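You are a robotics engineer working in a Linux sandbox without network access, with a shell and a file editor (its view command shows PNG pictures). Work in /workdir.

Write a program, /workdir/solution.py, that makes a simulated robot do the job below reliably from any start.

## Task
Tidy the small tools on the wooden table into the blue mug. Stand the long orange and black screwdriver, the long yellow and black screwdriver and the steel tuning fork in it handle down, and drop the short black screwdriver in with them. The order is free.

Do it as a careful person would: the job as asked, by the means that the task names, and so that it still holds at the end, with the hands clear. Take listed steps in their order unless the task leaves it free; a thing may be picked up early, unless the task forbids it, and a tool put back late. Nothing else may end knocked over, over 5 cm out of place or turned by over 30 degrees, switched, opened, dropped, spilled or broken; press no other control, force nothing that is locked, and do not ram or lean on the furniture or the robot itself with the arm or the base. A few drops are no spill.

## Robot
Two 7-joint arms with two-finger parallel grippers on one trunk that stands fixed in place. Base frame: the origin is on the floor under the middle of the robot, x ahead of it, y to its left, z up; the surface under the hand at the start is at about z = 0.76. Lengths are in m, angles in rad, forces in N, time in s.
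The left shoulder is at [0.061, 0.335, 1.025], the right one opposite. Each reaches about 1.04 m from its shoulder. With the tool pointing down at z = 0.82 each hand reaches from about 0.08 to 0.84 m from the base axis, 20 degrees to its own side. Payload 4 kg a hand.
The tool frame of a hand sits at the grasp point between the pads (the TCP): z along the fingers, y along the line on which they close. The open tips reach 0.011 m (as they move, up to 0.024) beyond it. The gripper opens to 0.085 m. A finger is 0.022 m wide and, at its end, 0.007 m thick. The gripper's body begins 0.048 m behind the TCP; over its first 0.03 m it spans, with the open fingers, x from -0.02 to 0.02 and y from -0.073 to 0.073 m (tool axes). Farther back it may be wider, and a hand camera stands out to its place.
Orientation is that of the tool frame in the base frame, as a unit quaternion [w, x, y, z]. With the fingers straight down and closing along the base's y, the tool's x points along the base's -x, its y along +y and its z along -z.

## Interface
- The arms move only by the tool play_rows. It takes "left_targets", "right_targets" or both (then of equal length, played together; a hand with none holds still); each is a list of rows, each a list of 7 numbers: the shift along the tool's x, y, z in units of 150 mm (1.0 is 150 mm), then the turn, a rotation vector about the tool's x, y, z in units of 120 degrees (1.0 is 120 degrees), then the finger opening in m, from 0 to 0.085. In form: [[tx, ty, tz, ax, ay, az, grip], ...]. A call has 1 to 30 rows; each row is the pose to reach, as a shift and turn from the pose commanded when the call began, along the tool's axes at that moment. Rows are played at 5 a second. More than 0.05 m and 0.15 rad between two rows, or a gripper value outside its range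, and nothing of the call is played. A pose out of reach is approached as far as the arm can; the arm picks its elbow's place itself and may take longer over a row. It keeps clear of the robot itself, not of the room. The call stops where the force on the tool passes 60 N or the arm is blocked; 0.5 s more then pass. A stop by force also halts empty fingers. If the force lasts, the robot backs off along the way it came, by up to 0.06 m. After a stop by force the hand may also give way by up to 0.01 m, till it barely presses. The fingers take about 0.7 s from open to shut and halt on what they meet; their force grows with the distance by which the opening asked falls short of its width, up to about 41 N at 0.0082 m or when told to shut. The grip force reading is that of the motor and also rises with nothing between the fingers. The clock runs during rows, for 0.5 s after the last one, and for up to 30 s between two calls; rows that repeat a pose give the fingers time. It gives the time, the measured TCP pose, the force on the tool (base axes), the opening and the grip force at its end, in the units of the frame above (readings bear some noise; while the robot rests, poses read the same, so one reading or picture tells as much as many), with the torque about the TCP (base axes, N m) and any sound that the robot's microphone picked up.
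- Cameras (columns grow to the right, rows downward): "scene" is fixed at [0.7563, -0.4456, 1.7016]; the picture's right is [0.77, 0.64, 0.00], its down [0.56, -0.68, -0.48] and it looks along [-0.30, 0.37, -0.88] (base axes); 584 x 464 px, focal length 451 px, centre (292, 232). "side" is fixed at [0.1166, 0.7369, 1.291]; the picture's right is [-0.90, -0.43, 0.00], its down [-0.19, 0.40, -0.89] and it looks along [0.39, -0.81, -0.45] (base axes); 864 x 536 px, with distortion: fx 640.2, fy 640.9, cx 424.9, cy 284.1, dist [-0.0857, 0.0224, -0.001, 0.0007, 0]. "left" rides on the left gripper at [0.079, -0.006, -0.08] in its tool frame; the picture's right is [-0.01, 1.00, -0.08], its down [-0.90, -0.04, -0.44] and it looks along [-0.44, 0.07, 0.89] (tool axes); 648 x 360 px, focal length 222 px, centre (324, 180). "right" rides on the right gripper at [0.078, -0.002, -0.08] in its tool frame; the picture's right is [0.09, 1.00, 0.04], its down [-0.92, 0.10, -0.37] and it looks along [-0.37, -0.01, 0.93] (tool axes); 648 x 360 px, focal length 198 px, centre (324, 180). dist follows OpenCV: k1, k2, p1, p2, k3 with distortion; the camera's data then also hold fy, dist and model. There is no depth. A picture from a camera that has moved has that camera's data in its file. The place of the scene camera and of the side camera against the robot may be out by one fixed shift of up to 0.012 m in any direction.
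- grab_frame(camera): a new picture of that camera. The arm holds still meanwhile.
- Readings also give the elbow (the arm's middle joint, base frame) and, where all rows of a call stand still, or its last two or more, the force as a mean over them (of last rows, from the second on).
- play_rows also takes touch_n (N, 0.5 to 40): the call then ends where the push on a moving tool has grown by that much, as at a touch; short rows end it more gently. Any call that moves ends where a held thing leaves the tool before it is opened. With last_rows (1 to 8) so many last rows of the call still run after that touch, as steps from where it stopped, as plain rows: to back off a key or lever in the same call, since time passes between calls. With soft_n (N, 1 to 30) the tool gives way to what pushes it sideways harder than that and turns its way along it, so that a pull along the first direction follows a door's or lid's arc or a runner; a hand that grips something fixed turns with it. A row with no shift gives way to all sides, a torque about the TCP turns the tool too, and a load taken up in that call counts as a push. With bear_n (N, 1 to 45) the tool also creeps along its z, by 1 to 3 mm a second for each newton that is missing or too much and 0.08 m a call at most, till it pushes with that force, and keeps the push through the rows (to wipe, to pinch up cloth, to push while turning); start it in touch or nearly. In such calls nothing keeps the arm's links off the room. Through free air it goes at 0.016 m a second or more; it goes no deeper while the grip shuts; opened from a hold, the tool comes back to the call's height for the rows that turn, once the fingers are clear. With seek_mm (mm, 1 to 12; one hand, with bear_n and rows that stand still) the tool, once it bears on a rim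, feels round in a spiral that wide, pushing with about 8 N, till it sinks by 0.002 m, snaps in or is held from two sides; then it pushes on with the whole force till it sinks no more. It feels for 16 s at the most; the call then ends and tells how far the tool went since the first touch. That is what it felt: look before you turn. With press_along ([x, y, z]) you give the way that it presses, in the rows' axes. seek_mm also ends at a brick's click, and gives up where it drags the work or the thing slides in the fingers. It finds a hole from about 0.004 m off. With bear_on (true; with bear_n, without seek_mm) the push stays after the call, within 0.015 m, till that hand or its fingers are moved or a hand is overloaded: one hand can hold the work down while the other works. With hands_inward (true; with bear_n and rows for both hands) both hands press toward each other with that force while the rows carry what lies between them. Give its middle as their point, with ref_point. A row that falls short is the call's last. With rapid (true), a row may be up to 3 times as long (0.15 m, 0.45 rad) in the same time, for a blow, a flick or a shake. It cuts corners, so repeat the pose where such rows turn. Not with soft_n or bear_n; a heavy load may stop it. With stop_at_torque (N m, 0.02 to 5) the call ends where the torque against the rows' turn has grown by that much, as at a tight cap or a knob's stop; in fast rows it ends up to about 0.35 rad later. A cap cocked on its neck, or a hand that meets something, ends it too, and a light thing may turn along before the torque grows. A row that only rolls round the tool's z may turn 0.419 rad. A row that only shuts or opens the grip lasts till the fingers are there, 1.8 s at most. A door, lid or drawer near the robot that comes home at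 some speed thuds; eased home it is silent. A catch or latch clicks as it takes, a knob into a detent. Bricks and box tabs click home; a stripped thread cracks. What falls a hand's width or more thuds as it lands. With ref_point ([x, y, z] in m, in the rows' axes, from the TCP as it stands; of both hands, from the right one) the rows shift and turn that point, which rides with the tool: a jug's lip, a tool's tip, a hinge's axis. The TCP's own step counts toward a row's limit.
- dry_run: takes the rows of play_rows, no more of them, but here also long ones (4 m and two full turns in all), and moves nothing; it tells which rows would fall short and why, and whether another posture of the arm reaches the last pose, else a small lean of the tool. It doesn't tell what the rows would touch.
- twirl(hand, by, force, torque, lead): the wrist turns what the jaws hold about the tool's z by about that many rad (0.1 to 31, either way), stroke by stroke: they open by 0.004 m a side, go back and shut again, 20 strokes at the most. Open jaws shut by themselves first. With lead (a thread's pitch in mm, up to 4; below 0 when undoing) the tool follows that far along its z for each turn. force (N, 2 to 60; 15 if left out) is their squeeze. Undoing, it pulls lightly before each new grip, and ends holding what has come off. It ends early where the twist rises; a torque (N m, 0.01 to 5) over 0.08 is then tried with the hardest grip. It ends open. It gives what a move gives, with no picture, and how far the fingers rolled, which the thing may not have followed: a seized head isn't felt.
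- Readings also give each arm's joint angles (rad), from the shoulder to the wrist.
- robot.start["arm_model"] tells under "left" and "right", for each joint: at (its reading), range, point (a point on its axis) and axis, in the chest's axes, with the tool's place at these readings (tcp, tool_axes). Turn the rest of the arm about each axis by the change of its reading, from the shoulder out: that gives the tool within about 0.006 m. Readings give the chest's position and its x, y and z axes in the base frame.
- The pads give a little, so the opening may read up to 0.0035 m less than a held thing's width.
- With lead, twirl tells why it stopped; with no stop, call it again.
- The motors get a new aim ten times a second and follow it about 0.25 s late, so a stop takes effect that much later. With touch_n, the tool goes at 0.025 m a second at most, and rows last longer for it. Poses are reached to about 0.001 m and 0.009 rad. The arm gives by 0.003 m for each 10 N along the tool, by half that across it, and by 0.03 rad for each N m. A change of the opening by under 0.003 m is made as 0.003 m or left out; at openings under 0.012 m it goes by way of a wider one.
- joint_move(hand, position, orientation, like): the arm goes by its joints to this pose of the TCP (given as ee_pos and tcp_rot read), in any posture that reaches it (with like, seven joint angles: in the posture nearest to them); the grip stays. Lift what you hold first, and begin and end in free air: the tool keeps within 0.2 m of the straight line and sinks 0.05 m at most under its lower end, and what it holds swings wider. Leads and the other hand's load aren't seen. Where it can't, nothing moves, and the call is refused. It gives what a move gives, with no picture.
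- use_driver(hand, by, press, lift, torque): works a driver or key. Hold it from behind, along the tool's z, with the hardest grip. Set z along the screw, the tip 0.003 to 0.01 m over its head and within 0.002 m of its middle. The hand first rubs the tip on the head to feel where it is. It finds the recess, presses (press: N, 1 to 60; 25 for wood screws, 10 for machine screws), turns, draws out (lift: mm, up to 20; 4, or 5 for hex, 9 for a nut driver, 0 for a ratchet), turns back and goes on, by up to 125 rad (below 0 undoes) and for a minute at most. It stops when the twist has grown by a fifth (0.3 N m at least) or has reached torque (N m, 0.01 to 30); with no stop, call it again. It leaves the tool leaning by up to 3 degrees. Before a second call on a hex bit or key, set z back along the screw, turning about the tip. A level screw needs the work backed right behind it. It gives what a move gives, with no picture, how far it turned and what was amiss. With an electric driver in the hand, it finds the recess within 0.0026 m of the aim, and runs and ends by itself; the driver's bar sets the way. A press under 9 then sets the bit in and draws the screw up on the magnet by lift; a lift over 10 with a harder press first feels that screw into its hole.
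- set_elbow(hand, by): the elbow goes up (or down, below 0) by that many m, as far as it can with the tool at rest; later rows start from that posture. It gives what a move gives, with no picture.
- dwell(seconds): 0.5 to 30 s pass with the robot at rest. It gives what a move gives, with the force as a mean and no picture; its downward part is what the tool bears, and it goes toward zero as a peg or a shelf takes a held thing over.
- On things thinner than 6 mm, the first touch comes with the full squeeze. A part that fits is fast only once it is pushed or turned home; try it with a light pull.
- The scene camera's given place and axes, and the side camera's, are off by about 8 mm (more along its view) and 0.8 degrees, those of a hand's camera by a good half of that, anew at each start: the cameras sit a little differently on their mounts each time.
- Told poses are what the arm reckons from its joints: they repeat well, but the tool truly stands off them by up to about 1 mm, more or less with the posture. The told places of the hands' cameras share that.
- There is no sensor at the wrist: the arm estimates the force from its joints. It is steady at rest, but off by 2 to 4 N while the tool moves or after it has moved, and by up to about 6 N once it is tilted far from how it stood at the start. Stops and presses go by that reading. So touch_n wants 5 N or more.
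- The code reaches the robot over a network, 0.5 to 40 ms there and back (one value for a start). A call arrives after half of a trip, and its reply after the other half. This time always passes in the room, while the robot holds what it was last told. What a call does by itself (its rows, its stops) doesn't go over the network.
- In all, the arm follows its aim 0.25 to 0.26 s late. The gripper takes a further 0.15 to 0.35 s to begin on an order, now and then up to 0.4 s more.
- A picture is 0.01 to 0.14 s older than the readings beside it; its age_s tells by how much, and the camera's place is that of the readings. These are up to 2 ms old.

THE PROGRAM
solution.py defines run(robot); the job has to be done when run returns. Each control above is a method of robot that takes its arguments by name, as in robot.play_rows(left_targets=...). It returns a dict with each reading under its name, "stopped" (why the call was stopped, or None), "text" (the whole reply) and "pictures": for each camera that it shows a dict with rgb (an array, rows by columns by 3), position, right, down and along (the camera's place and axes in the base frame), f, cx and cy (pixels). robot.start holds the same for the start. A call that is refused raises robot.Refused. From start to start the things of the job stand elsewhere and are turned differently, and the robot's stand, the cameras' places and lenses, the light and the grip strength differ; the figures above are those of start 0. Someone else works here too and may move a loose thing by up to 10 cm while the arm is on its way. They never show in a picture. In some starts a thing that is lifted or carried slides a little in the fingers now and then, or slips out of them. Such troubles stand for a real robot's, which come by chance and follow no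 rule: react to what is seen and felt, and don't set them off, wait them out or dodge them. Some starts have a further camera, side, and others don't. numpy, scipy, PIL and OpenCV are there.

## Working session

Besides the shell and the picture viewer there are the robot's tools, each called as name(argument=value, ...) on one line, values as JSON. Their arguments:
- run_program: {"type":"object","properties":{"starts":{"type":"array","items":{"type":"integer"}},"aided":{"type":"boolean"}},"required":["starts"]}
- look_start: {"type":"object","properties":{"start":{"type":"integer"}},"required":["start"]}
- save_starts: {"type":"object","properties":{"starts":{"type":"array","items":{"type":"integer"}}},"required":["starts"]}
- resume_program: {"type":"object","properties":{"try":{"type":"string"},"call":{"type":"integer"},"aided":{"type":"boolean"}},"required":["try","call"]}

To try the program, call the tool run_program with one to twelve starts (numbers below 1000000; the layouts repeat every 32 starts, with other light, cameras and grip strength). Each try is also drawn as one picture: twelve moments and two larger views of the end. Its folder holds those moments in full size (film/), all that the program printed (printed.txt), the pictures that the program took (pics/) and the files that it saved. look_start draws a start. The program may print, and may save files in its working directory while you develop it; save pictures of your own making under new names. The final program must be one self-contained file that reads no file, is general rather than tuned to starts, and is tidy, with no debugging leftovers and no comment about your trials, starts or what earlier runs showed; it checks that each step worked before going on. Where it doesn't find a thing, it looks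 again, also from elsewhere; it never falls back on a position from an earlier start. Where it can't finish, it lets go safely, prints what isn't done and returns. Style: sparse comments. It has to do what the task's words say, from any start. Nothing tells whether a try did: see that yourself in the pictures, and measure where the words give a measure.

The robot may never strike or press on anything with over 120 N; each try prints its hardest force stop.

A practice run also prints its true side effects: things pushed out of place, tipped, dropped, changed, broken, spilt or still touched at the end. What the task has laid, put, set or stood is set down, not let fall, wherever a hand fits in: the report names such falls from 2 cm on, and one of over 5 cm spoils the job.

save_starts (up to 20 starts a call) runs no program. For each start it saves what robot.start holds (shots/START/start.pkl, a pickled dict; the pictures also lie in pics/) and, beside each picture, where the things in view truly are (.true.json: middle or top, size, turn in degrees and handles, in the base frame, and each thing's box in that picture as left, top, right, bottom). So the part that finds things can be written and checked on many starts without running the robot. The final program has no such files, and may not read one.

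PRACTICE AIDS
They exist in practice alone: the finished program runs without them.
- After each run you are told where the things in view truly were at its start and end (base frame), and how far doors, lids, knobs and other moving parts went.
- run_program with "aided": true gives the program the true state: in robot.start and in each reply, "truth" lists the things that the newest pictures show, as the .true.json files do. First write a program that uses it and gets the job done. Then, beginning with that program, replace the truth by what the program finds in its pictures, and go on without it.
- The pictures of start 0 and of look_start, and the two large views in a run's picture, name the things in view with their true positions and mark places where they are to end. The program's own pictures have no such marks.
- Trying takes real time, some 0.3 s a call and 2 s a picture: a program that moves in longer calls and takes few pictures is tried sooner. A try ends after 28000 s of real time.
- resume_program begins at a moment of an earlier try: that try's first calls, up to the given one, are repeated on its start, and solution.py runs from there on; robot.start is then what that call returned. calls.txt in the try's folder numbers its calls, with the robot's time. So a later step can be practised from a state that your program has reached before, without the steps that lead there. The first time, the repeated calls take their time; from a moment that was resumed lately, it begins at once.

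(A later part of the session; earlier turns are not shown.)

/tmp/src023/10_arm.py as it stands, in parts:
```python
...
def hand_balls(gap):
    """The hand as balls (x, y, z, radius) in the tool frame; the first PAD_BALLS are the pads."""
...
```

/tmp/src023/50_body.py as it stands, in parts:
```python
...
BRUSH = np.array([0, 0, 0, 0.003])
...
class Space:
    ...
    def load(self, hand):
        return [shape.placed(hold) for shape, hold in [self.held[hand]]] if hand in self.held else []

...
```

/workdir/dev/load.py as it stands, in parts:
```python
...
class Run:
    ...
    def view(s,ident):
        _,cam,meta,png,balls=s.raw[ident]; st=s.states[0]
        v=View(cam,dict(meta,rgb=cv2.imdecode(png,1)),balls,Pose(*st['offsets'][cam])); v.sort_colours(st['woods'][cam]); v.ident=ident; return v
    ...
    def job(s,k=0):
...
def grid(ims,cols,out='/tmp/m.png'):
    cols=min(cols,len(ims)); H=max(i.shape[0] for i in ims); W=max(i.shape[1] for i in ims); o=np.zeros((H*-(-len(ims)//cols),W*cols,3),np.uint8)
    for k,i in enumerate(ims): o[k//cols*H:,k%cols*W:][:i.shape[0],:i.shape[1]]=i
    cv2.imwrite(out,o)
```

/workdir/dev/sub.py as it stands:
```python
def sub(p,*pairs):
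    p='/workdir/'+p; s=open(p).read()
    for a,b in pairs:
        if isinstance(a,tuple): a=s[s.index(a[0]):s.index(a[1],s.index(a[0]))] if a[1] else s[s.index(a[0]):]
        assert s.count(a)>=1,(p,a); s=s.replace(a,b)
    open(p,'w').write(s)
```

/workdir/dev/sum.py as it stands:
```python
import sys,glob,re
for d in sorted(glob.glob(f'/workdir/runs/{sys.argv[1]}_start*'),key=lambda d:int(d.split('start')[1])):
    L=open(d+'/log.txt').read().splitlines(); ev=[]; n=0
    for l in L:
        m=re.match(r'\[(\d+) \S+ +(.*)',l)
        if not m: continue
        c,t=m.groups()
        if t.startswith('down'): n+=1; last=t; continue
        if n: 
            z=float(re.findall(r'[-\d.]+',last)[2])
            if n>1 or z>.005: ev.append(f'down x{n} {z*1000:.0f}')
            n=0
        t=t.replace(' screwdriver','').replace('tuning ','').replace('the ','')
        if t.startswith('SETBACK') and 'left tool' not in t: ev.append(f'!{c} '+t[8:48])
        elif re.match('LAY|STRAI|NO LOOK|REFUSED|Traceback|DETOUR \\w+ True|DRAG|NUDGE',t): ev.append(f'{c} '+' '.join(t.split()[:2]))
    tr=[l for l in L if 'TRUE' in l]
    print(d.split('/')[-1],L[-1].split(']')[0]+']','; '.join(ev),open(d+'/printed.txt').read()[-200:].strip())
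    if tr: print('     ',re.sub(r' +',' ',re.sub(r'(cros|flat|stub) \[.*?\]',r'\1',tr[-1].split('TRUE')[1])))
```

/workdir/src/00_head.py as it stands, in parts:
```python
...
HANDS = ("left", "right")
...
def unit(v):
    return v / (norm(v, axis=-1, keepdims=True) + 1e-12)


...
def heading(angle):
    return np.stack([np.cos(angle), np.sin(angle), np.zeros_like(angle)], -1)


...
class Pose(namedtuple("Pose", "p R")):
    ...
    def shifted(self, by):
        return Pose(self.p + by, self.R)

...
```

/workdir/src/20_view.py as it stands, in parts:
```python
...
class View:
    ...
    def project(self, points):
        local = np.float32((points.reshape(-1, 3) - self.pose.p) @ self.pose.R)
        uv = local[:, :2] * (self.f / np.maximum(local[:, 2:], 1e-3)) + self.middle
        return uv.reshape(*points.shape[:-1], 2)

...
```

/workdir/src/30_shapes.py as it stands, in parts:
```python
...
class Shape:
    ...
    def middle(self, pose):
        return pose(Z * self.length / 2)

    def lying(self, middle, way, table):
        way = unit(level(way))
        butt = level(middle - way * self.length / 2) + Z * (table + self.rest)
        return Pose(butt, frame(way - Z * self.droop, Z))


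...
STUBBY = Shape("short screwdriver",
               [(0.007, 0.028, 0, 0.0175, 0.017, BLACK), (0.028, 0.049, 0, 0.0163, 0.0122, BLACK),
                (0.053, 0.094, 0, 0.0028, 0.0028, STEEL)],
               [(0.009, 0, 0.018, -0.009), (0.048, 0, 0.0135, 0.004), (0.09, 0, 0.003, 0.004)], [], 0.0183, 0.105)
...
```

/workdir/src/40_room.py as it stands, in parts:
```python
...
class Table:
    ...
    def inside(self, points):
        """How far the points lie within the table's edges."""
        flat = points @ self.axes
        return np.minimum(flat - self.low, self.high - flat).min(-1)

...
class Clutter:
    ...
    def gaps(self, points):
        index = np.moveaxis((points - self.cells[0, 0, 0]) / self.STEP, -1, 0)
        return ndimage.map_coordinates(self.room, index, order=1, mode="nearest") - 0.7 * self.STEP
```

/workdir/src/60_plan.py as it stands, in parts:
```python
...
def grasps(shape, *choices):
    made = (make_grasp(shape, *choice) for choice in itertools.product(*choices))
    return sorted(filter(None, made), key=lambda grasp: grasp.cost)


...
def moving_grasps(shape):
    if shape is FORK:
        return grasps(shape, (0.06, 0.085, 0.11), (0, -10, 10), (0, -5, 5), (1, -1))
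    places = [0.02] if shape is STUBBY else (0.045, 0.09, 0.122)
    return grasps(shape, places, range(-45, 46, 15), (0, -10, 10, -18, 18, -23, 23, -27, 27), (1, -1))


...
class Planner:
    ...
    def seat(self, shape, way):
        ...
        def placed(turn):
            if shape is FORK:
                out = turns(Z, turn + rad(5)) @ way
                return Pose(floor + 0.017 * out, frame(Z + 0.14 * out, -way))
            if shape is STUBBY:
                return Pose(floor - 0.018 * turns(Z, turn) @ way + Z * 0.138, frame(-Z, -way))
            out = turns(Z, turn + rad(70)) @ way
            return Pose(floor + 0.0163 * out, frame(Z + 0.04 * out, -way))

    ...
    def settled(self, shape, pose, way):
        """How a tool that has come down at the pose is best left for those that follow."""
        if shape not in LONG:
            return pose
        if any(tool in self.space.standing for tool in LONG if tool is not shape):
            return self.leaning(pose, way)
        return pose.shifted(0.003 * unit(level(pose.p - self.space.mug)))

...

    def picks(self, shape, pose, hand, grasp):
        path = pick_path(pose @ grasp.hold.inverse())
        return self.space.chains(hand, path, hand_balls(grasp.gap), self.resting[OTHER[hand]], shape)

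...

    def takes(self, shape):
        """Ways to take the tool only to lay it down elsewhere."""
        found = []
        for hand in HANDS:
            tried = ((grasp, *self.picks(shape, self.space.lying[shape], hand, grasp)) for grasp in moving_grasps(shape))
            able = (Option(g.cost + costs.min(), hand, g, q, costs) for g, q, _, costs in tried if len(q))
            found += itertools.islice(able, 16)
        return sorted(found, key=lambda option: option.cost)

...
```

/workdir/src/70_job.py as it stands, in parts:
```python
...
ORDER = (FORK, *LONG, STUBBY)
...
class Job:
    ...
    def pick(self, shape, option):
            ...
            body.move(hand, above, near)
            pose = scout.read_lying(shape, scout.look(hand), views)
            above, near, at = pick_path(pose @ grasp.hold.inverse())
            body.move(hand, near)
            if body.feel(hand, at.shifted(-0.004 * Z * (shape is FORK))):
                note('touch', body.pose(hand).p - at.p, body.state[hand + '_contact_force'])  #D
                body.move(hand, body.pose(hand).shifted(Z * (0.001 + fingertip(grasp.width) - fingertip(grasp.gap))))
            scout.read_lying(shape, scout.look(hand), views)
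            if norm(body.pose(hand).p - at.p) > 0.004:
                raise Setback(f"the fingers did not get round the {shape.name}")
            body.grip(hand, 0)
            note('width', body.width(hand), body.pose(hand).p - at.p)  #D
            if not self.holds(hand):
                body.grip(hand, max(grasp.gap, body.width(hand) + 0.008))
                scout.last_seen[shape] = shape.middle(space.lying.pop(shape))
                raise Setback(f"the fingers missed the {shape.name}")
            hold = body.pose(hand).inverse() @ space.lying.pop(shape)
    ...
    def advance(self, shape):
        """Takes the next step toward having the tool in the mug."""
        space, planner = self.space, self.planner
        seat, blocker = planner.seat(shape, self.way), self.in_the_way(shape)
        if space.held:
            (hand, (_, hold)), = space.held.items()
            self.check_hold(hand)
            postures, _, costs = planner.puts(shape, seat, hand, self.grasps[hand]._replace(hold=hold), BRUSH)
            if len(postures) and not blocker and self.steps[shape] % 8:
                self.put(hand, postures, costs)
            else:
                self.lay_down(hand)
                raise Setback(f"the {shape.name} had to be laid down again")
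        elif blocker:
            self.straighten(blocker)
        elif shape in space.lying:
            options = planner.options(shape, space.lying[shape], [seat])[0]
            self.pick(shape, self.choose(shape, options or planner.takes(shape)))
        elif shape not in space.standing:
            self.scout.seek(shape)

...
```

run_program(starts=[12,17,8,10,18,32,33,34,35,38,41,45], aided=true)

```text
start 12: the program ran to its end; ended at 325 s after 192 calls; force stops 0; side effects: none; picture: runs/024_start12/film.png
truly, at the start (base frame, m): cross screwdriver middle [0.386, 0.183, 0.778], turned 89.0 degrees; mug middle [0.601, -0.069, 0.81], turned -122.0 degrees; flat screwdriver middle [0.804, -0.059, 0.778], turned -178.0 degrees; tuning fork middle [0.46, -0.05, 0.766], turned -152.0 degrees; stubby screwdriver middle [0.443, -0.138, 0.779], turned -18.0 degrees; trumpet middle [0.503, 0.347, 0.821], turned -97.0 degrees; trumpet third valve middle [0.558, 0.335, 0.786], slid to -0.0 (shut 0.0, open 0.015); kitchen scale middle [0.486, -0.365, 0.772], turned -88.0 degrees; trumpet second valve middle [0.561, 0.36, 0.786], slid to -0.0 (shut 0.0, open 0.015); kitchen scale tare button middle [0.402, -0.422, 0.782], slid to -0.0 (shut 0.0, open 0.002); trumpet first valve middle [0.563, 0.385, 0.785], slid to -0.0 (shut 0.0, open 0.015)
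truly, at the end (base frame, m): cross screwdriver middle [0.589, -0.05, 0.871], turned -117.0 degrees; mug middle [0.597, -0.068, 0.81], turned -122.0 degrees; flat screwdriver middle [0.623, -0.041, 0.877], turned 90.0 degrees; tuning fork middle [0.607, -0.026, 0.83], turned 91.0 degrees; stubby screwdriver middle [0.608, -0.077, 0.818], turned -85.0 degrees; kitchen scale tare button middle [0.402, -0.422, 0.782], slid to -0.0 (shut 0.0, open 0.002); trumpet middle [0.503, 0.347, 0.821], turned -97.0 degrees; kitchen scale middle [0.486, -0.365, 0.772], turned -88.0 degrees
truly, parts that move: trumpet third valve slides from 0 (shut) to 15 (open) mm: -0 at the start, -0 to -0 on the way, -0 at the end; trumpet second valve slides from 0 (shut) to 15 (open) mm: -0 at the start, -0 to -0 on the way, -0 at the end; kitchen scale tare button slides from 0 (shut) to 2 (open) mm: -0 at the start, -0 to -0 on the way, -0 at the end; trumpet first valve slides from 0 (shut) to 15 (open) mm: -0 at the start, -0 to -0 on the way, -0 at the end; trumpet case lid turns from 0 (shut) to 92 (open) degrees: -0 at the start, -0 to -0 on the way, -0 at the end

start 17: the program ran to its end; ended at 377 s after 196 calls; force stops 0; side effects: none; picture: runs/024_start17/film.png
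truly, at the start (base frame, m): cross screwdriver middle [0.365, 0.171, 0.766], turned -180.0 degrees; mug middle [0.608, 0.048, 0.798], turned -89.0 degrees; flat screwdriver middle [0.658, -0.18, 0.766], turned 65.0 degrees; tuning fork middle [0.282, 0.105, 0.754], turned -4.0 degrees; stubby screwdriver middle [0.346, -0.014, 0.767], turned -27.0 degrees; trumpet middle [0.403, 0.496, 0.809], turned -104.0 degrees; kitchen scale middle [0.385, -0.226, 0.76], turned -92.0 degrees; kitchen scale tare button middle [0.298, -0.279, 0.77], slid to -0.0 (shut 0.0, open 0.002)
truly, at the end (base frame, m): cross screwdriver middle [0.61, 0.085, 0.859], turned 158.0 degrees; mug middle [0.607, 0.05, 0.798], turned -90.0 degrees; flat screwdriver middle [0.623, 0.052, 0.864], turned 2.0 degrees; tuning fork middle [0.634, 0.068, 0.819], turned -8.0 degrees; stubby screwdriver middle [0.583, 0.069, 0.809], turned 140.0 degrees; trumpet middle [0.403, 0.496, 0.809], turned -104.0 degrees; kitchen scale tare button middle [0.298, -0.279, 0.77], slid to -0.0 (shut 0.0, open 0.002); trumpet third valve middle [0.455, 0.479, 0.774], slid to -0.0 (shut 0.0, open 0.015); kitchen scale middle [0.385, -0.226, 0.76], turned -92.0 degrees; trumpet second valve middle [0.461, 0.503, 0.774], slid to -0.0 (shut 0.0, open 0.015); trumpet first valve middle [0.467, 0.527, 0.774], slid to -0.0 (shut 0.0, open 0.015)
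truly, parts that move: kitchen scale tare button slides from 0 (shut) to 2 (open) mm: -0 at the start, -0 to -0 on the way, -0 at the end; trumpet third valve slides from 0 (shut) to 15 (open) mm: -0 at the start, -0 to -0 on the way, -0 at the end; trumpet second valve slides from 0 (shut) to 15 (open) mm: -0 at the start, -0 to -0 on the way, -0 at the end; trumpet first valve slides from 0 (shut) to 15 (open) mm: -0 at the start, -0 to -0 on the way, -0 at the end; trumpet case lid turns from 0 (shut) to 92 (open) degrees: -0 at the start, -0 to -0 on the way, -0 at the end

start 8: the program ran to its end; ended at 343 s after 188 calls; force stops 0; side effects: none; picture: runs/024_start8/film.png
truly, at the start (base frame, m): cross screwdriver middle [0.474, 0.234, 0.776], turned 29.0 degrees; mug middle [0.792, 0.15, 0.808], turned 45.0 degrees; flat screwdriver middle [0.788, -0.176, 0.776], turned 95.0 degrees; tuning fork middle [0.368, 0.023, 0.764], turned -8.0 degrees; stubby screwdriver middle [0.524, -0.073, 0.777], turned 146.0 degrees; kitchen scale tare button middle [0.359, -0.212, 0.78], slid to -0.0 (shut 0.0, open 0.002); kitchen scale middle [0.456, -0.242, 0.77], turned -140.0 degrees
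truly, at the end (base frame, m): cross screwdriver middle [0.778, 0.156, 0.869], turned 164.0 degrees; mug middle [0.793, 0.151, 0.808], turned 46.0 degrees; flat screwdriver middle [0.8, 0.127, 0.874], turned 16.0 degrees; tuning fork middle [0.806, 0.146, 0.829], turned 17.0 degrees; stubby screwdriver middle [0.757, 0.13, 0.82], turned -177.0 degrees; kitchen scale tare button middle [0.359, -0.212, 0.78], slid to -0.0 (shut 0.0, open 0.002); trumpet middle [0.535, 0.576, 0.819], turned -92.0 degrees; kitchen scale middle [0.456, -0.242, 0.77], turned -140.0 degrees
truly, parts that move: kitchen scale tare button slides from 0 (shut) to 2 (open) mm: -0 at the start, -0 to -0 on the way, -0 at the end; trumpet third valve slides from 0 (shut) to 15 (open) mm: -0 at the start, -0 to -0 on the way, -0 at the end; trumpet second valve slides from 0 (shut) to 15 (open) mm: -0 at the start, -0 to -0 on the way, -0 at the end; trumpet case lid turns from 0 (shut) to 92 (open) degrees: -0 at the start, -0 to -0 on the way, -0 at the end

start 10: the program ran to its end; ended at 356 s after 193 calls; force stops 0; side effects: none; picture: runs/024_start10/film.png
truly, at the start (base frame, m): cross screwdriver middle [0.398, 0.163, 0.768], turned 7.0 degrees; mug middle [0.704, 0.05, 0.8], turned 56.0 degrees; flat screwdriver middle [0.806, -0.079, 0.768], turned 88.0 degrees; tuning fork middle [0.284, -0.078, 0.756], turned -37.0 degrees; stubby screwdriver middle [0.306, 0.023, 0.769], turned 159.0 degrees; kitchen scale middle [0.468, -0.257, 0.762], turned -94.0 degrees; kitchen scale tare button middle [0.379, -0.306, 0.772], slid to -0.0 (shut 0.0, open 0.002); trumpet middle [0.505, 0.589, 0.811], turned -89.0 degrees
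truly, at the end (base frame, m): cross screwdriver middle [0.692, 0.055, 0.861], turned 164.0 degrees; mug middle [0.705, 0.051, 0.8], turned 57.0 degrees; flat screwdriver middle [0.715, 0.026, 0.866], turned 16.0 degrees; tuning fork middle [0.721, 0.044, 0.82], turned 16.0 degrees; stubby screwdriver middle [0.671, 0.032, 0.816], turned 166.0 degrees; kitchen scale tare button middle [0.379, -0.306, 0.772], slid to -0.0 (shut 0.0, open 0.002); trumpet middle [0.505, 0.589, 0.811], turned -89.0 degrees; kitchen scale middle [0.468, -0.257, 0.762], turned -94.0 degrees
truly, parts that move: kitchen scale tare button slides from 0 (shut) to 2 (open) mm: -0 at the start, -0 to -0 on the way, -0 at the end; trumpet third valve slides from 0 (shut) to 15 (open) mm: -0 at the start, -0 to -0 on the way, -0 at the end; trumpet second valve slides from 0 (shut) to 15 (open) mm: -0 at the start, -0 to -0 on the way, -0 at the end; trumpet case lid turns from 0 (shut) to 92 (open) degrees: -0 at the start, -0 to -0 on the way, -0 at the end

start 18: the program ran to its end; ended at 405 s after 221 calls; force stops 0; side effects: none; picture: runs/024_start18/film.png
truly, at the start (base frame, m): cross screwdriver middle [0.586, 0.232, 0.773], turned -23.0 degrees; mug middle [0.746, 0.118, 0.805], turned 14.0 degrees; flat screwdriver middle [0.822, -0.213, 0.773], turned -51.0 degrees; tuning fork middle [0.448, -0.039, 0.76], turned -140.0 degrees; stubby screwdriver middle [0.618, -0.129, 0.774], turned -74.0 degrees; kitchen scale middle [0.544, -0.319, 0.766], turned -88.0 degrees; kitchen scale tare button middle [0.46, -0.378, 0.776], slid to -0.0 (shut 0.0, open 0.002)
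truly, at the end (base frame, m): cross screwdriver middle [0.726, 0.132, 0.866], turned -175.0 degrees; mug middle [0.745, 0.119, 0.805], turned 13.0 degrees; flat screwdriver middle [0.749, 0.107, 0.868], turned 20.0 degrees; tuning fork middle [0.753, 0.122, 0.825], turned 12.0 degrees; stubby screwdriver middle [0.704, 0.114, 0.824], turned 132.0 degrees; kitchen scale tare button middle [0.46, -0.378, 0.776], slid to -0.0 (shut 0.0, open 0.002); trumpet middle [0.485, 0.587, 0.815], turned -75.0 degrees
truly, parts that move: kitchen scale tare button slides from 0 (shut) to 2 (open) mm: -0 at the start, -0 to -0 on the way, -0 at the end; trumpet third valve slides from 0 (shut) to 15 (open) mm: -0 at the start, -0 to -0 on the way, -0 at the end; trumpet second valve slides from 0 (shut) to 15 (open) mm: -0 at the start, -0 to -0 on the way, -0 at the end; trumpet case lid turns from 0 (shut) to 92 (open) degrees: -0 at the start, -0 to -0 on the way, -0 at the end; trumpet first valve slides from 0 (shut) to 15 (open) mm: -0 at the start, -0 to -0 on the way, -0 at the end

start 32: the program ran to its end; ended at 346 s after 217 calls; force stops 0; side effects: none; picture: runs/024_start32/film.png
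truly, at the start (base frame, m): cross screwdriver middle [0.442, 0.273, 0.775], turned -16.0 degrees; mug middle [0.579, 0.101, 0.807], turned 21.0 degrees; flat screwdriver middle [0.775, -0.258, 0.775], turned 106.0 degrees; tuning fork middle [0.343, -0.082, 0.763], turned -85.0 degrees; stubby screwdriver middle [0.502, -0.011, 0.776], turned -169.0 degrees; kitchen scale tare button middle [0.46, -0.355, 0.779], slid to -0.0 (shut 0.0, open 0.002); kitchen scale middle [0.551, -0.308, 0.769], turned -95.0 degrees
truly, at the end (base frame, m): cross screwdriver middle [0.547, 0.098, 0.868], turned -160.0 degrees; mug middle [0.582, 0.096, 0.807], turned 24.0 degrees; flat screwdriver middle [0.589, 0.098, 0.872], turned 60.0 degrees; tuning fork middle [0.573, 0.115, 0.827], turned 74.0 degrees; stubby screwdriver middle [0.554, 0.067, 0.829], turned -155.0 degrees; kitchen scale tare button middle [0.46, -0.355, 0.779], slid to -0.0 (shut 0.0, open 0.002); trumpet middle [0.537, 0.589, 0.818], turned -85.0 degrees
truly, parts that move: kitchen scale tare button slides from 0 (shut) to 2 (open) mm: -0 at the start, -0 to -0 on the way, -0 at the end; trumpet third valve slides from 0 (shut) to 15 (open) mm: -0 at the start, -0 to -0 on the way, -0 at the end

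start 33: the program ran to its end; ended at 466 s after 260 calls; force stops 0; side effects: none; picture: runs/024_start33/film.png
truly, at the start (base frame, m): cross screwdriver middle [0.516, 0.131, 0.77], turned -160.0 degrees; mug middle [0.714, 0.154, 0.803], turned 141.0 degrees; flat screwdriver middle [0.828, -0.099, 0.771], turned 66.0 degrees; tuning fork middle [0.399, 0.043, 0.758], turned -162.0 degrees; stubby screwdriver middle [0.356, -0.057, 0.772], turned -16.0 degrees; kitchen scale middle [0.463, -0.193, 0.764], turned -83.0 degrees; kitchen scale tare button middle [0.384, -0.258, 0.774], slid to -0.0 (shut 0.0, open 0.002); trumpet middle [0.411, 0.481, 0.813], turned -86.0 degrees
truly, at the end (base frame, m): cross screwdriver middle [0.725, 0.165, 0.864], turned 172.0 degrees; mug middle [0.714, 0.159, 0.803], turned 139.0 degrees; flat screwdriver middle [0.746, 0.137, 0.869], turned 17.0 degrees; tuning fork middle [0.754, 0.155, 0.823], turned 16.0 degrees; stubby screwdriver middle [0.706, 0.141, 0.814], turned 174.0 degrees; trumpet middle [0.411, 0.481, 0.813], turned -86.0 degrees; kitchen scale tare button middle [0.384, -0.258, 0.774], slid to -0.0 (shut 0.0, open 0.002)
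truly, parts that move: kitchen scale tare button slides from 0 (shut) to 2 (open) mm: -0 at the start, -0 to -0 on the way, -0 at the end; trumpet third valve slides from 0 (shut) to 15 (open) mm: -0 at the start, -0 to -0 on the way, -0 at the end; trumpet second valve slides from 0 (shut) to 15 (open) mm: -0 at the start, -0 to -0 on the way, -0 at the end; trumpet first valve slides from 0 (shut) to 15 (open) mm: -0 at the start, -0 to -0 on the way, -0 at the end; trumpet case lid turns from 0 (shut) to 92 (open) degrees: -0 at the start, -0 to -0 on the way, -0 at the end

start 34: the program ran to its end; ended at 406 s after 237 calls; force stops 0; side effects: none; picture: runs/024_start34/film.png
truly, at the start (base frame, m): cross screwdriver middle [0.49, 0.159, 0.771], turned 41.0 degrees; mug middle [0.827, -0.037, 0.803], turned -135.0 degrees; flat screwdriver middle [0.717, -0.155, 0.771], turned 170.0 degrees; tuning fork middle [0.587, 0.037, 0.758], turned 168.0 degrees; stubby screwdriver middle [0.526, -0.135, 0.772], turned 100.0 degrees
truly, at the end (base frame, m): cross screwdriver middle [0.851, -0.008, 0.864], turned -43.0 degrees; mug middle [0.829, -0.034, 0.803], turned -134.0 degrees; flat screwdriver middle [0.855, -0.039, 0.869], turned -9.0 degrees; tuning fork middle [0.868, -0.023, 0.823], turned -12.0 degrees; stubby screwdriver middle [0.817, -0.02, 0.822], turned 135.0 degrees; trumpet middle [0.526, 0.599, 0.814], turned -109.0 degrees; kitchen scale tare button middle [0.516, -0.341, 0.774], slid to -0.0 (shut 0.0, open 0.002)
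truly, parts that move: kitchen scale tare button slides from 0 (shut) to 2 (open) mm: -0 at the start, -0 to -0 on the way, -0 at the end; trumpet third valve slides from 0 (shut) to 15 (open) mm: -0 at the start, -0 to -0 on the way, -0 at the end; trumpet second valve slides from 0 (shut) to 15 (open) mm: -0 at the start, -0 to -0 on the way, -0 at the end; trumpet first valve slides from 0 (shut) to 15 (open) mm: -0 at the start, -0 to -0 on the way, -0 at the end; trumpet case lid turns from 0 (shut) to 92 (open) degrees: -0 at the start, -0 to -0 on the way, -0 at the end

start 35: the program ran to its end; ended at 385 s after 230 calls; force stops 0; side effects: none; picture: runs/024_start35/film.png
truly, at the start (base frame, m): cross screwdriver middle [0.366, 0.061, 0.773], turned -17.0 degrees; mug middle [0.568, 0.096, 0.805], turned -10.0 degrees; flat screwdriver middle [0.743, -0.168, 0.773], turned -43.0 degrees; tuning fork middle [0.28, 0.18, 0.76], turned 126.0 degrees; stubby screwdriver middle [0.362, -0.102, 0.774], turned 106.0 degrees; kitchen scale middle [0.446, -0.323, 0.766], turned -90.0 degrees; kitchen scale tare button middle [0.36, -0.378, 0.777], slid to -0.0 (shut 0.0, open 0.002)
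truly, at the end (base frame, m): cross screwdriver middle [0.533, 0.106, 0.866], turned -117.0 degrees; mug middle [0.567, 0.096, 0.805], turned -11.0 degrees; flat screwdriver middle [0.568, 0.111, 0.871], turned 73.0 degrees; tuning fork middle [0.555, 0.125, 0.825], turned 74.0 degrees; stubby screwdriver middle [0.543, 0.076, 0.82], turned -142.0 degrees; kitchen scale tare button middle [0.36, -0.378, 0.777], slid to -0.0 (shut 0.0, open 0.002); trumpet middle [0.404, 0.605, 0.816], turned -71.0 degrees; kitchen scale middle [0.446, -0.323, 0.766], turned -90.0 degrees
truly, parts that move: kitchen scale tare button slides from 0 (shut) to 2 (open) mm: -0 at the start, -0 to -0 on the way, -0 at the end; trumpet third valve slides from 0 (shut) to 15 (open) mm: -0 at the start, -0 to -0 on the way, -0 at the end; trumpet case lid turns from 0 (shut) to 92 (open) degrees: -0 at the start, -0 to -0 on the way, -0 at the end

start 38: the program ran to its end; ended at 304 s after 178 calls; force stops 0; side effects: none; picture: runs/024_start38/film.png
truly, at the start (base frame, m): cross screwdriver middle [0.308, 0.162, 0.781], turned -45.0 degrees; mug middle [0.573, 0.189, 0.813], turned 90.0 degrees; flat screwdriver middle [0.67, -0.16, 0.781], turned -163.0 degrees; tuning fork middle [0.362, -0.026, 0.768], turned -127.0 degrees; stubby screwdriver middle [0.487, -0.138, 0.782], turned 103.0 degrees; trumpet middle [0.382, 0.54, 0.823], turned -66.0 degrees; kitchen scale middle [0.424, -0.331, 0.774], turned -66.0 degrees
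truly, at the end (base frame, m): cross screwdriver middle [0.557, 0.177, 0.874], turned -121.0 degrees; mug middle [0.573, 0.188, 0.813], turned 91.0 degrees; flat screwdriver middle [0.593, 0.179, 0.878], turned 70.0 degrees; tuning fork middle [0.581, 0.195, 0.833], turned 71.0 degrees; stubby screwdriver middle [0.569, 0.145, 0.834], turned -95.0 degrees; trumpet middle [0.382, 0.54, 0.823], turned -66.0 degrees; kitchen scale tare button middle [0.368, -0.416, 0.784], slid to -0.0 (shut 0.0, open 0.002); kitchen scale middle [0.424, -0.331, 0.774], turned -66.0 degrees; trumpet third valve middle [0.435, 0.558, 0.789], slid to -0.0 (shut 0.0, open 0.015); trumpet second valve middle [0.424, 0.581, 0.788], slid to -0.0 (shut 0.0, open 0.015); trumpet first valve middle [0.414, 0.604, 0.788], slid to -0.0 (shut 0.0, open 0.015)
truly, parts that move: kitchen scale tare button slides from 0 (shut) to 2 (open) mm: -0 at the start, -0 to -0 on the way, -0 at the end; trumpet third valve slides from 0 (shut) to 15 (open) mm: -0 at the start, -0 to -0 on the way, -0 at the end; trumpet second valve slides from 0 (shut) to 15 (open) mm: -0 at the start, -0 to -0 on the way, -0 at the end; trumpet first valve slides from 0 (shut) to 15 (open) mm: -0 at the start, -0 to -0 on the way, -0 at the end; trumpet case lid turns from 0 (shut) to 92 (open) degrees: -0 at the start, -0 to -0 on the way, -0 at the end

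start 41: the program ran to its end; ended at 446 s after 244 calls; force stops 0; side effects: none; picture: runs/024_start41/film.png
truly, at the start (base frame, m): cross screwdriver middle [0.614, 0.282, 0.776], turned -142.0 degrees; mug middle [0.519, 0.096, 0.808], turned 156.0 degrees; flat screwdriver middle [0.747, -0.248, 0.776], turned 64.0 degrees; tuning fork middle [0.417, 0.239, 0.764], turned 47.0 degrees; stubby screwdriver middle [0.48, -0.019, 0.777], turned -171.0 degrees; kitchen scale middle [0.517, -0.188, 0.77], turned -81.0 degrees; kitchen scale tare button middle [0.441, -0.257, 0.78], slid to -0.0 (shut 0.0, open 0.002); trumpet middle [0.463, 0.617, 0.819], turned -89.0 degrees
truly, at the end (base frame, m): cross screwdriver middle [0.519, 0.089, 0.869], turned -100.0 degrees; mug middle [0.52, 0.095, 0.808], turned 157.0 degrees; flat screwdriver middle [0.551, 0.103, 0.875], turned 93.0 degrees; tuning fork middle [0.535, 0.114, 0.828], turned 93.0 degrees; stubby screwdriver middle [0.539, 0.064, 0.816], turned -82.0 degrees; trumpet middle [0.463, 0.617, 0.819], turned -89.0 degrees; kitchen scale tare button middle [0.441, -0.257, 0.78], slid to -0.0 (shut 0.0, open 0.002)
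truly, parts that move: kitchen scale tare button slides from 0 (shut) to 2 (open) mm: -0 at the start, -0 to -0 on the way, -0 at the end; trumpet third valve slides from 0 (shut) to 15 (open) mm: -0 at the start, -0 to -0 on the way, -0 at the end; trumpet second valve slides from 0 (shut) to 15 (open) mm: -0 at the start, -0 to -0 on the way, -0 at the end; trumpet first valve slides from 0 (shut) to 15 (open) mm: -0 at the start, -0 to -0 on the way, -0 at the end

start 45: the program ran to its end; ended at 388 s after 205 calls; force stops 0; side effects: none; picture: runs/024_start45/film.png
truly, at the start (base frame, m): cross screwdriver middle [0.503, 0.18, 0.779], turned -172.0 degrees; mug middle [0.644, 0.054, 0.811], turned 34.0 degrees; flat screwdriver middle [0.886, -0.206, 0.779], turned -89.0 degrees; tuning fork middle [0.449, -0.145, 0.766], turned -122.0 degrees; stubby screwdriver middle [0.728, -0.114, 0.78], turned -45.0 degrees; kitchen scale tare button middle [0.585, -0.375, 0.782], slid to -0.0 (shut 0.0, open 0.002); kitchen scale middle [0.664, -0.31, 0.772], turned -83.0 degrees; trumpet middle [0.385, 0.513, 0.821], turned -62.0 degrees
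truly, at the end (base frame, m): cross screwdriver middle [0.633, 0.065, 0.872], turned 163.0 degrees; mug middle [0.645, 0.058, 0.811], turned 36.0 degrees; flat screwdriver middle [0.641, 0.032, 0.878], turned 15.0 degrees; tuning fork middle [0.657, 0.048, 0.831], turned -1.0 degrees; stubby screwdriver middle [0.607, 0.046, 0.819], turned 170.0 degrees; trumpet middle [0.385, 0.513, 0.821], turned -62.0 degrees
truly, parts that move: kitchen scale tare button slides from 0 (shut) to 2 (open) mm: -0 at the start, -0 to -0 on the way, -0 at the end; trumpet third valve slides from 0 (shut) to 15 (open) mm: -0 at the start, -0 to -0 on the way, -0 at the end; trumpet second valve slides from 0 (shut) to 15 (open) mm: -0 at the start, -0 to -0 on the way, -0 at the end; trumpet first valve slides from 0 (shut) to 15 (open) mm: -0 at the start, -0 to -0 on the way, -0 at the end; trumpet case lid turns from 0 (shut) to 92 (open) degrees: -0 at the start, -0 to -0 on the way, -0 at the end
```

```bash
cd /workdir && python3 dev/sum.py 024; tail -qn1 runs/024_*/log.txt | tr '\n' ' '
```

```text
024_start8 [188 343s]  
       mug [1. 1. 0.] 0 | cros [ 2 18 108] 93 | flat [ 16 -16 113] 79 | tuni [27 1 68] 81 | stub [-25 -2 59] 75
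024_start10 [193 356s] down x4 0 
       mug [0. 1. 1.] 0 | cros [ 2 19 108] 93 | flat [ 16 -15 113] 77 | tuni [27 1 67] 81 | stub [-25 2 63] 78
024_start12 [192 325s]  
       mug [-4. 1. 0.] 0 | cros [ 3 17 108] 92 | flat [ 12 -17 114] 82 | tuni [27 -1 67] 81 | stub [-24 -2 55] 78
024_start17 [196 377s] !152 short is not where it was 
       mug [-1. 2. 0.] 0 | cros [ 3 17 108] 93 | flat [ 16 -16 113] 78 | tuni [27 0 68] 81 | stub [-24 1 58] 77
024_start18 [221 405s] !116 yellow slipped out of fingers; 131 LAY yellow; !137 yellow had to be laid down again 
       mug [-1. 1. 0.] 0 | cros [ 3 17 109] 93 | flat [ 19 -13 111] 92 | tuni [26 0 68] 82 | stub [-23 5 67] 81
024_start32 [217 346s] !31 fork slipped out of fingers; down x6 6 
       mug [ 3. -6. 0.] 0 | cros [ 4 20 108] 93 | flat [ 15 -20 112] 77 | tuni [27 0 67] 81 | stub [-24 6 69] 77
024_start33 [260 466s] !32 fork slipped out of fingers; 130 LAY yellow; !136 yellow had to be laid down again; !199 short slipped out of fingers; !216 short slipped out of fingers 
       mug [-0. 5. 0.] 0 | cros [ 2 18 109] 93 | flat [ 15 -15 114] 80 | tuni [28 1 68] 82 | stub [-22 -1 59] 81
024_start34 [237 406s] !71 orange slipped out of fingers; !85 orange slipped out of fingers; 100 LAY orange; !106 orange had to be laid down again; !152 yellow is not where it was 
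       mug [2. 3. 0.] 0 | cros [ 10 13 109] 94 | flat [ 14 -18 114] 78 | tuni [27 -2 68] 82 | stub [-24 1 67] 77
024_start35 [230 384s] !31 fork slipped out of fingers; down x2 0; !129 yellow slipped out of fingers; !145 yellow slipped out of fingers; down x2 0 
       mug [-1. 0. 0.] 0 | cros [ 2 18 109] 93 | flat [ 16 -15 114] 79 | tuni [26 1 68] 80 | stub [-24 0 63] 75
024_start38 [178 304s] down x2 3; down x3 3 
       mug [ 0. -1. 0.] 0 | cros [ 2 18 109] 93 | flat [ 14 -17 113] 77 | tuni [26 -1 68] 81 | stub [-25 -2 69] 77
024_start41 [244 446s] !27 fork is not where it was; !42 fingers did not get round fork; 55 LAY fork; !61 fork had to be laid down again; down x3 0 
       mug [ 1. -1. 0.] 0 | cros [ 1 17 108] 92 | flat [ 15 -15 114] 82 | tuni [26 1 67] 80 | stub [-24 -3 55] 80
024_start45 [205 388s] !158 short is not where it was 
       mug [1. 3. 0.] 0 | cros [ 2 17 109] 93 | flat [ 10 -16 115] 86 | tuni [26 0 68] 80 | stub [-24 -2 56] 80
[193 356s] end 254 MB 79 cpu [192 325s] end 248 MB 66 cpu [196 377s] end 255 MB 79 cpu [221 405s] end 254 MB 84 cpu [217 346s] end 255 MB 66 cpu [260 466s] end 254 MB 104 cpu [237 406s] end 257 MB 99 cpu [230 384s] end 255 MB 77 cpu [178 304s] end 253 MB 73 cpu [244 446s] end 265 MB 66 cpu [205 388s] end 254 MB 73 cpu [188 343s] end 258 MB 65 cpu 
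```

```bash
cd /workdir && for s in 10 32 35 38 41; do echo == $s; awk '/PUT yellow/{p=1} p' runs/024_start$s/log.txt | grep -E 'down|TRUE|PUT|mug mug|held (y|s)' | grep -B2 -A1 down | cut -d' ' -f3- | tr -s ' ' | sed 's/\] \[.*\] 0.0.*/]/' | cut -c1-170; done; echo; awk -F'[][ ]' '$2>=16 && $2<=55' runs/024_start41/log.txt | grep -v -E 'candid|ways'| cut -c1-170
```

```text
== 10
#28 held yellow q 0.85 seen 1.28 d [-3 -1 0] [0 1 0] H [ 1 1 48]
#29 mug mug q 0.84 seen 0.63 d [0 0 0] [0 0 0] ERR [-0.2 -0.2 -1.1]
down [0.0001 0.0002 0.064 ]
down [-0.002 -0.0003 0.0639]
down [ 0.0026 -0.0006 0.0641]
down [-0.0007 0.0022 0.0002]
 TRUE mug [0. 1. 1.] 0 | cros [ 5 16 52] [ 1 17 108] 93 | flat [ 1 -16 54] [ 11 -17 113] 81 | tuni [27 1 67] 81
--
#42 held short q 0.77 seen 1.79 d [-1 0 0] [0 1 0] H [ 1 0 21]
#43 mug mug q 0.91 seen 0.86 d [ 0 -1 0] [0 0 0] ERR [-0. 0.6 -0.5]
down [-0.0007 0.0002 -0.0016]
 TRUE mug [0. 1. 1.] 0 | cros [ 5 17 52] [ 2 19 108] 93 | flat [ 3 -15 54] [ 15 -15 113] 77 | tuni [27 1 67] 81 | stub [-19 1 121] [-23 1 95] 84
== 32
#33 held yellow q 0.80 seen 1.25 d [-1 0 0] [0 0 0] H [ 1 1 47]
#34 mug mug q 0.84 seen 0.56 d [0 0 0] [0 0 0] ERR [ 1.1 -0.3 -0.8]
down [ 0.0001 -0. 0.0656]
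down [-0.0006 -0.0018 0.0655]
down [0.0004 0.0019 0.0656]
down [-0.0019 0.0019 0.006 ]
down [ 0.0023 -0.001 0.0062]
down [-0.0009 -0.0037 0.006 ]
 TRUE mug [ 2. -2. -2.] 5 | cros [ 8 16 55] [ 11 20 112] 87 | flat [ -4 -15 60] [ 12 -17 118] 75 | tuni [27 -1 70] 79
--
#47 held short q 0.61 seen 1.61 d [ 2 -1 -1] [ 0 -1 0] H [-1 0 21]
#48 mug mug q 0.83 seen 0.81 d [1 0 0] [0 0 0] ERR [ 1.2 0.5 -0.7]
down [ 0.0002 -0.0001 -0.0031]
 TRUE mug [ 3. -6. 0.] 0 | cros [ 7 17 52] [ 4 20 108] 93 | flat [ -1 -15 54] [ 15 -20 112] 77 | tuni [27 0 67] 81 | stub [-16 0 119] [-21 1 93] 82
== 35
#40 held yellow q 0.84 seen 1.35 d [ 0 0 -1] [0 0 0] H [ 0 -1 47]
#41 mug mug q 0.86 seen 0.66 d [0 0 0] [0 0 0] ERR [ 1.1 -1.5 -0.3]
down [0.0001 0.0002 0.021 ]
down [-0.0006 -0.002 0.0001]
 TRUE mug [-1. 0. 0.] 0 | cros [ 5 17 53] [ 2 19 109] 93 | flat [ 3 -15 55] [ 12 -17 114] 81 | tuni [26 1 68] 80
--
#54 held short q 0.68 seen 1.75 d [2 0 0] [ 0 -2 0] H [-1 0 21]
#55 mug mug q 0.82 seen 0.68 d [ 0 -1 0] [0 0 0] ERR [-0. -0.1 -0.3]
down [-0.0006 0.0001 -0.0017]
 TRUE mug [-1. 0. 0.] 0 | cros [ 5 17 53] [ 2 19 109] 93 | flat [ 4 -15 55] [ 14 -16 114] 79 | tuni [26 1 68] 80 | stub [-17 -1 122] [-21 -1 96] 83
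== 38
#28 held yellow q 0.81 seen 1.37 d [-1 0 0] [0 1 0] H [ 0 1 47]
#29 mug mug q 0.98 seen 0.57 d [0 0 1] [0 0 0] ERR [ 0.1 -1. 0.9]
down [ 0.0001 -0.0007 0.0648]
down [-0.0003 -0.0017 0.0646]
down [0.0014 0.0023 0.0028]
 TRUE mug [ 0. -1. 0.] 0 | cros [ 6 16 52] [ 2 16 109] 93 | flat [ 0 -15 57] [ 12 -17 116] 78 | tuni [26 0 68] 81
--
#42 held short q 0.66 seen 1.59 d [0 0 0] [0 1 0] H [ 0 0 20]
#43 mug mug q 0.97 seen 0.72 d [0 0 1] [0 0 0] ERR [ 0.1 -1.1 0.9]
down [-0.0003 0.0001 -0.002 ]
 TRUE mug [ 0. -1. 0.] 0 | cros [ 5 16 52] [ 2 16 109] 93 | flat [ 1 -16 54] [ 13 -17 113] 78 | tuni [26 0 68] 81 | stub [-18 -4 122] [-22 -4 96] 83
== 41
#37 held yellow q 0.76 seen 1.26 d [-3 0 1] [0 0 0] H [ 1 -1 47]
#38 mug mug q 0.85 seen 0.52 d [1 0 0] [0 0 0] ERR [ 1.5 -1.8 -0.4]
down [ 0.0004 -0.0002 0.0643]
down [-0.0006 -0.0012 0.0637]
down [-0. 0.0022 0.0004]
 TRUE mug [ 1. -1. 0.] 0 | cros [ 4 16 52] [ 0 16 108] 93 | flat [ 4 -16 54] [ 9 -17 114] 85 | tuni [26 1 67] 80
--
#51 held short q 0.83 seen 1.70 d [-1 0 1] [0 0 0] H [ 0 0 21]
#52 mug mug q 0.90 seen 0.66 d [0 0 0] [0 0 0] ERR [ 0.4 -0.9 -0.3]
down [-0. 0.0007 -0.0021]
 TRUE mug [ 1. -1. 0.] 0 | cros [ 3 16 52] [ 0 16 108] 93 | flat [ 6 -16 54] [ 12 -17 114] 83 | tuni [26 1 67] 80 | stub [-18 -4 121] [-22 -3 95] 83

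[16 14s] survey: table 0.7604 way 90.0 mug [0.5364 0.0874 0.7604]
[16 14s] PICK tuning fork left 0.78 [-1.  0.  0.]
[23 60s] #1 lying tuning q 0.85 seen 1.13 d [0 2 1] [0 0 0] ERR [ 3.3 -0.8 -0.6]
[25 62s] #2 lying tuning q 0.30 seen 0.88 d [ 0 42 -3] [8 0 0] ERR [-33.2 -23.9  -0.4]
[27 65s] SETBACK the tuning fork is not where it was
[30 65s] #3 search tuning q 0.76 seen 0.93 d [0 0 0] [0 0 0] ERR [ 1.3  0.5 -0.7]
[30 65s] PICK tuning fork left 2.43 [-1.  0.  0.]
[34 70s] #4 lying tuning q 0.85 seen 1.12 d [ 0  3 -1] [0 0 0] ERR [ 2.4 -2.1 -0.7]
[36 72s] #5 lying tuning q 0.83 seen 1.00 d [0 1 0] [0 0 0] ERR [ 2.7 -2.1 -0.3]
[38 76s] touch [ 0.0004 -0.0001  0.0023] [-0.2, -1.4, -1.1]
[40 76s] #6 lying tuning q 0.77 seen 0.99 d [ 0  0 -1] [1 0 0] ERR [ 2.3  0.  -0.9]
[42 80s] SETBACK the fingers did not get round the tuning fork
[42 80s] PICK tuning fork left 3.1 [-0.9962  0.0872  0.    ]
[46 82s] #7 lying tuning q 0.81 seen 1.12 d [0 0 0] [0 0 0] ERR [ 4.1 -0.7 -1.3]
[48 84s] #8 lying tuning q 0.85 seen 1.00 d [ 0 -1  0] [-1  0  0] ERR [ 3.6 -0.8 -1.4]
[50 88s] touch [-0.0009  0.0003 -0.0003] [0.8, -1.4, 0.9]
[52 89s] #9 lying tuning q 0.78 seen 1.00 d [0 0 0] [2 0 0] ERR [ 2.8  0.2 -1.9]
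[53 90s] width 0.02 [-0.0009  0.0004  0.0019]
[55 93s] LAY tuning fork [0.42   0.18   0.7634]
[55 93s]   route 3 [[51, 24, 10], [47, 21, 11], [42, 18, 10]]
```

```bash
cd /workdir && cat > /tmp/e.py <<'E'
exec(open('/workdir/dev/sub.py').read())
sub('src/60_plan.py',
('floor + 0.0163 * out','floor + 0.015 * out'),
('pose.shifted(0.003 * unit(level','pose.shifted(0.004 * unit(level'),
('places = [0.02] if shape is STUBBY else (0.045, 0.09, 0.122)','places = (0.02, 0.07) if shape is STUBBY else (0.045, 0.09, 0.122)'),
('grasps(shape, (0.06, 0.085, 0.11), (0, -10, 10)','grasps(shape, (0.06, 0.085, 0.11, 0.015), (0, -10, 10)'),
('def picks(self, shape, pose, hand, grasp):','def picks(self, shape, pose, hand, grasp, brush=0):'),
('hand_balls(grasp.gap), self.resting','hand_balls(grasp.gap) - brush, self.resting'),
('def takes(self, shape):','def takes(self, shape, brush=0):'),
('''        found = []
        for hand in HANDS:
            tried = ((grasp, *self.picks(shape, self.space.lying[shape], hand, grasp)) for''','''        pose, found = self.space.lying[shape], []
        for hand in HANDS:
            tried = ((grasp, *self.picks(shape, pose, hand, grasp, brush)) for'''))
sub('src/70_job.py',('options or planner.takes(shape))','options or planner.takes(shape) or planner.takes(shape, 2 * BRUSH))'),
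('at.p) > 0.004:','at.p) > 0.0065:'))
E
python3 /tmp/e.py; cat > dev/t_cover.py <<'E'
exec(open('/workdir/dev/load.py').read())
rng=np.random.default_rng(1); ims=[]
for name in sys.argv[1:]:
    r=Run(name); j=r.job(0); sp=j.space; P=j.planner; C=Counter(); v=r.view('000_scene'); im=cv2.resize(v.rgb[...,::-1],None,fx=1,fy=1).copy()
    for s in ORDER:
        p0=sp.lying[s]; n=0
        while n<8:
            m=s.middle(p0); m=m+(sp.mug-m)*rng.uniform(0,.6)+rng.normal(size=3)*.05; p=s.lying(m,heading(rng.uniform(0,7)),sp.table.z); b=s.placed(p)
            g=(sp.gaps(b[:,:3],s)-b[:,3]).min()
            if not -0.002<g<.015 or sp.table.inside(m)<.02: continue
            n+=1; sp.lying[s]=p
            k=next((k for k,br in enumerate((0,2*BRUSH)) if any(len(P.picks(s,p,h,gr,br)[0]) for gr in moving_grasps(s) for h in HANDS)),2); C[s.name[:2],k]+=1
            if k==2:
                for u,bb in zip(v.project(b[:,:3]),b): cv2.circle(im,tuple(int(x) for x in u),max(1,int(bb[3]*400)),(0,255,0),1)
        del sp.lying[s]
    print(name,sorted(C.items()),flush=True); ims.append(im[60:420,60:520])
grid(ims,3)
E
time python3 dev/t_cover.py 024_start{8,12,17,33,41,45}
```

```text
024_start8 [(('or', 0), 8), (('sh', 0), 8), (('tu', 0), 8), (('ye', 0), 8)]
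024_start12 [(('or', 0), 8), (('sh', 0), 8), (('tu', 0), 8), (('ye', 0), 8)]
024_start17 [(('or', 0), 8), (('sh', 0), 8), (('tu', 0), 8), (('ye', 0), 8)]
024_start33 [(('or', 0), 8), (('sh', 0), 8), (('tu', 0), 8), (('ye', 0), 8)]
024_start41 [(('or', 0), 8), (('sh', 0), 7), (('sh', 1), 1), (('tu', 0), 8), (('ye', 0), 8)]
024_start45 [(('or', 0), 8), (('sh', 0), 7), (('sh', 1), 1), (('tu', 0), 8), (('ye', 0), 8)]
real	0m14.507s
user	0m14.179s
sys	0m0.157s
```

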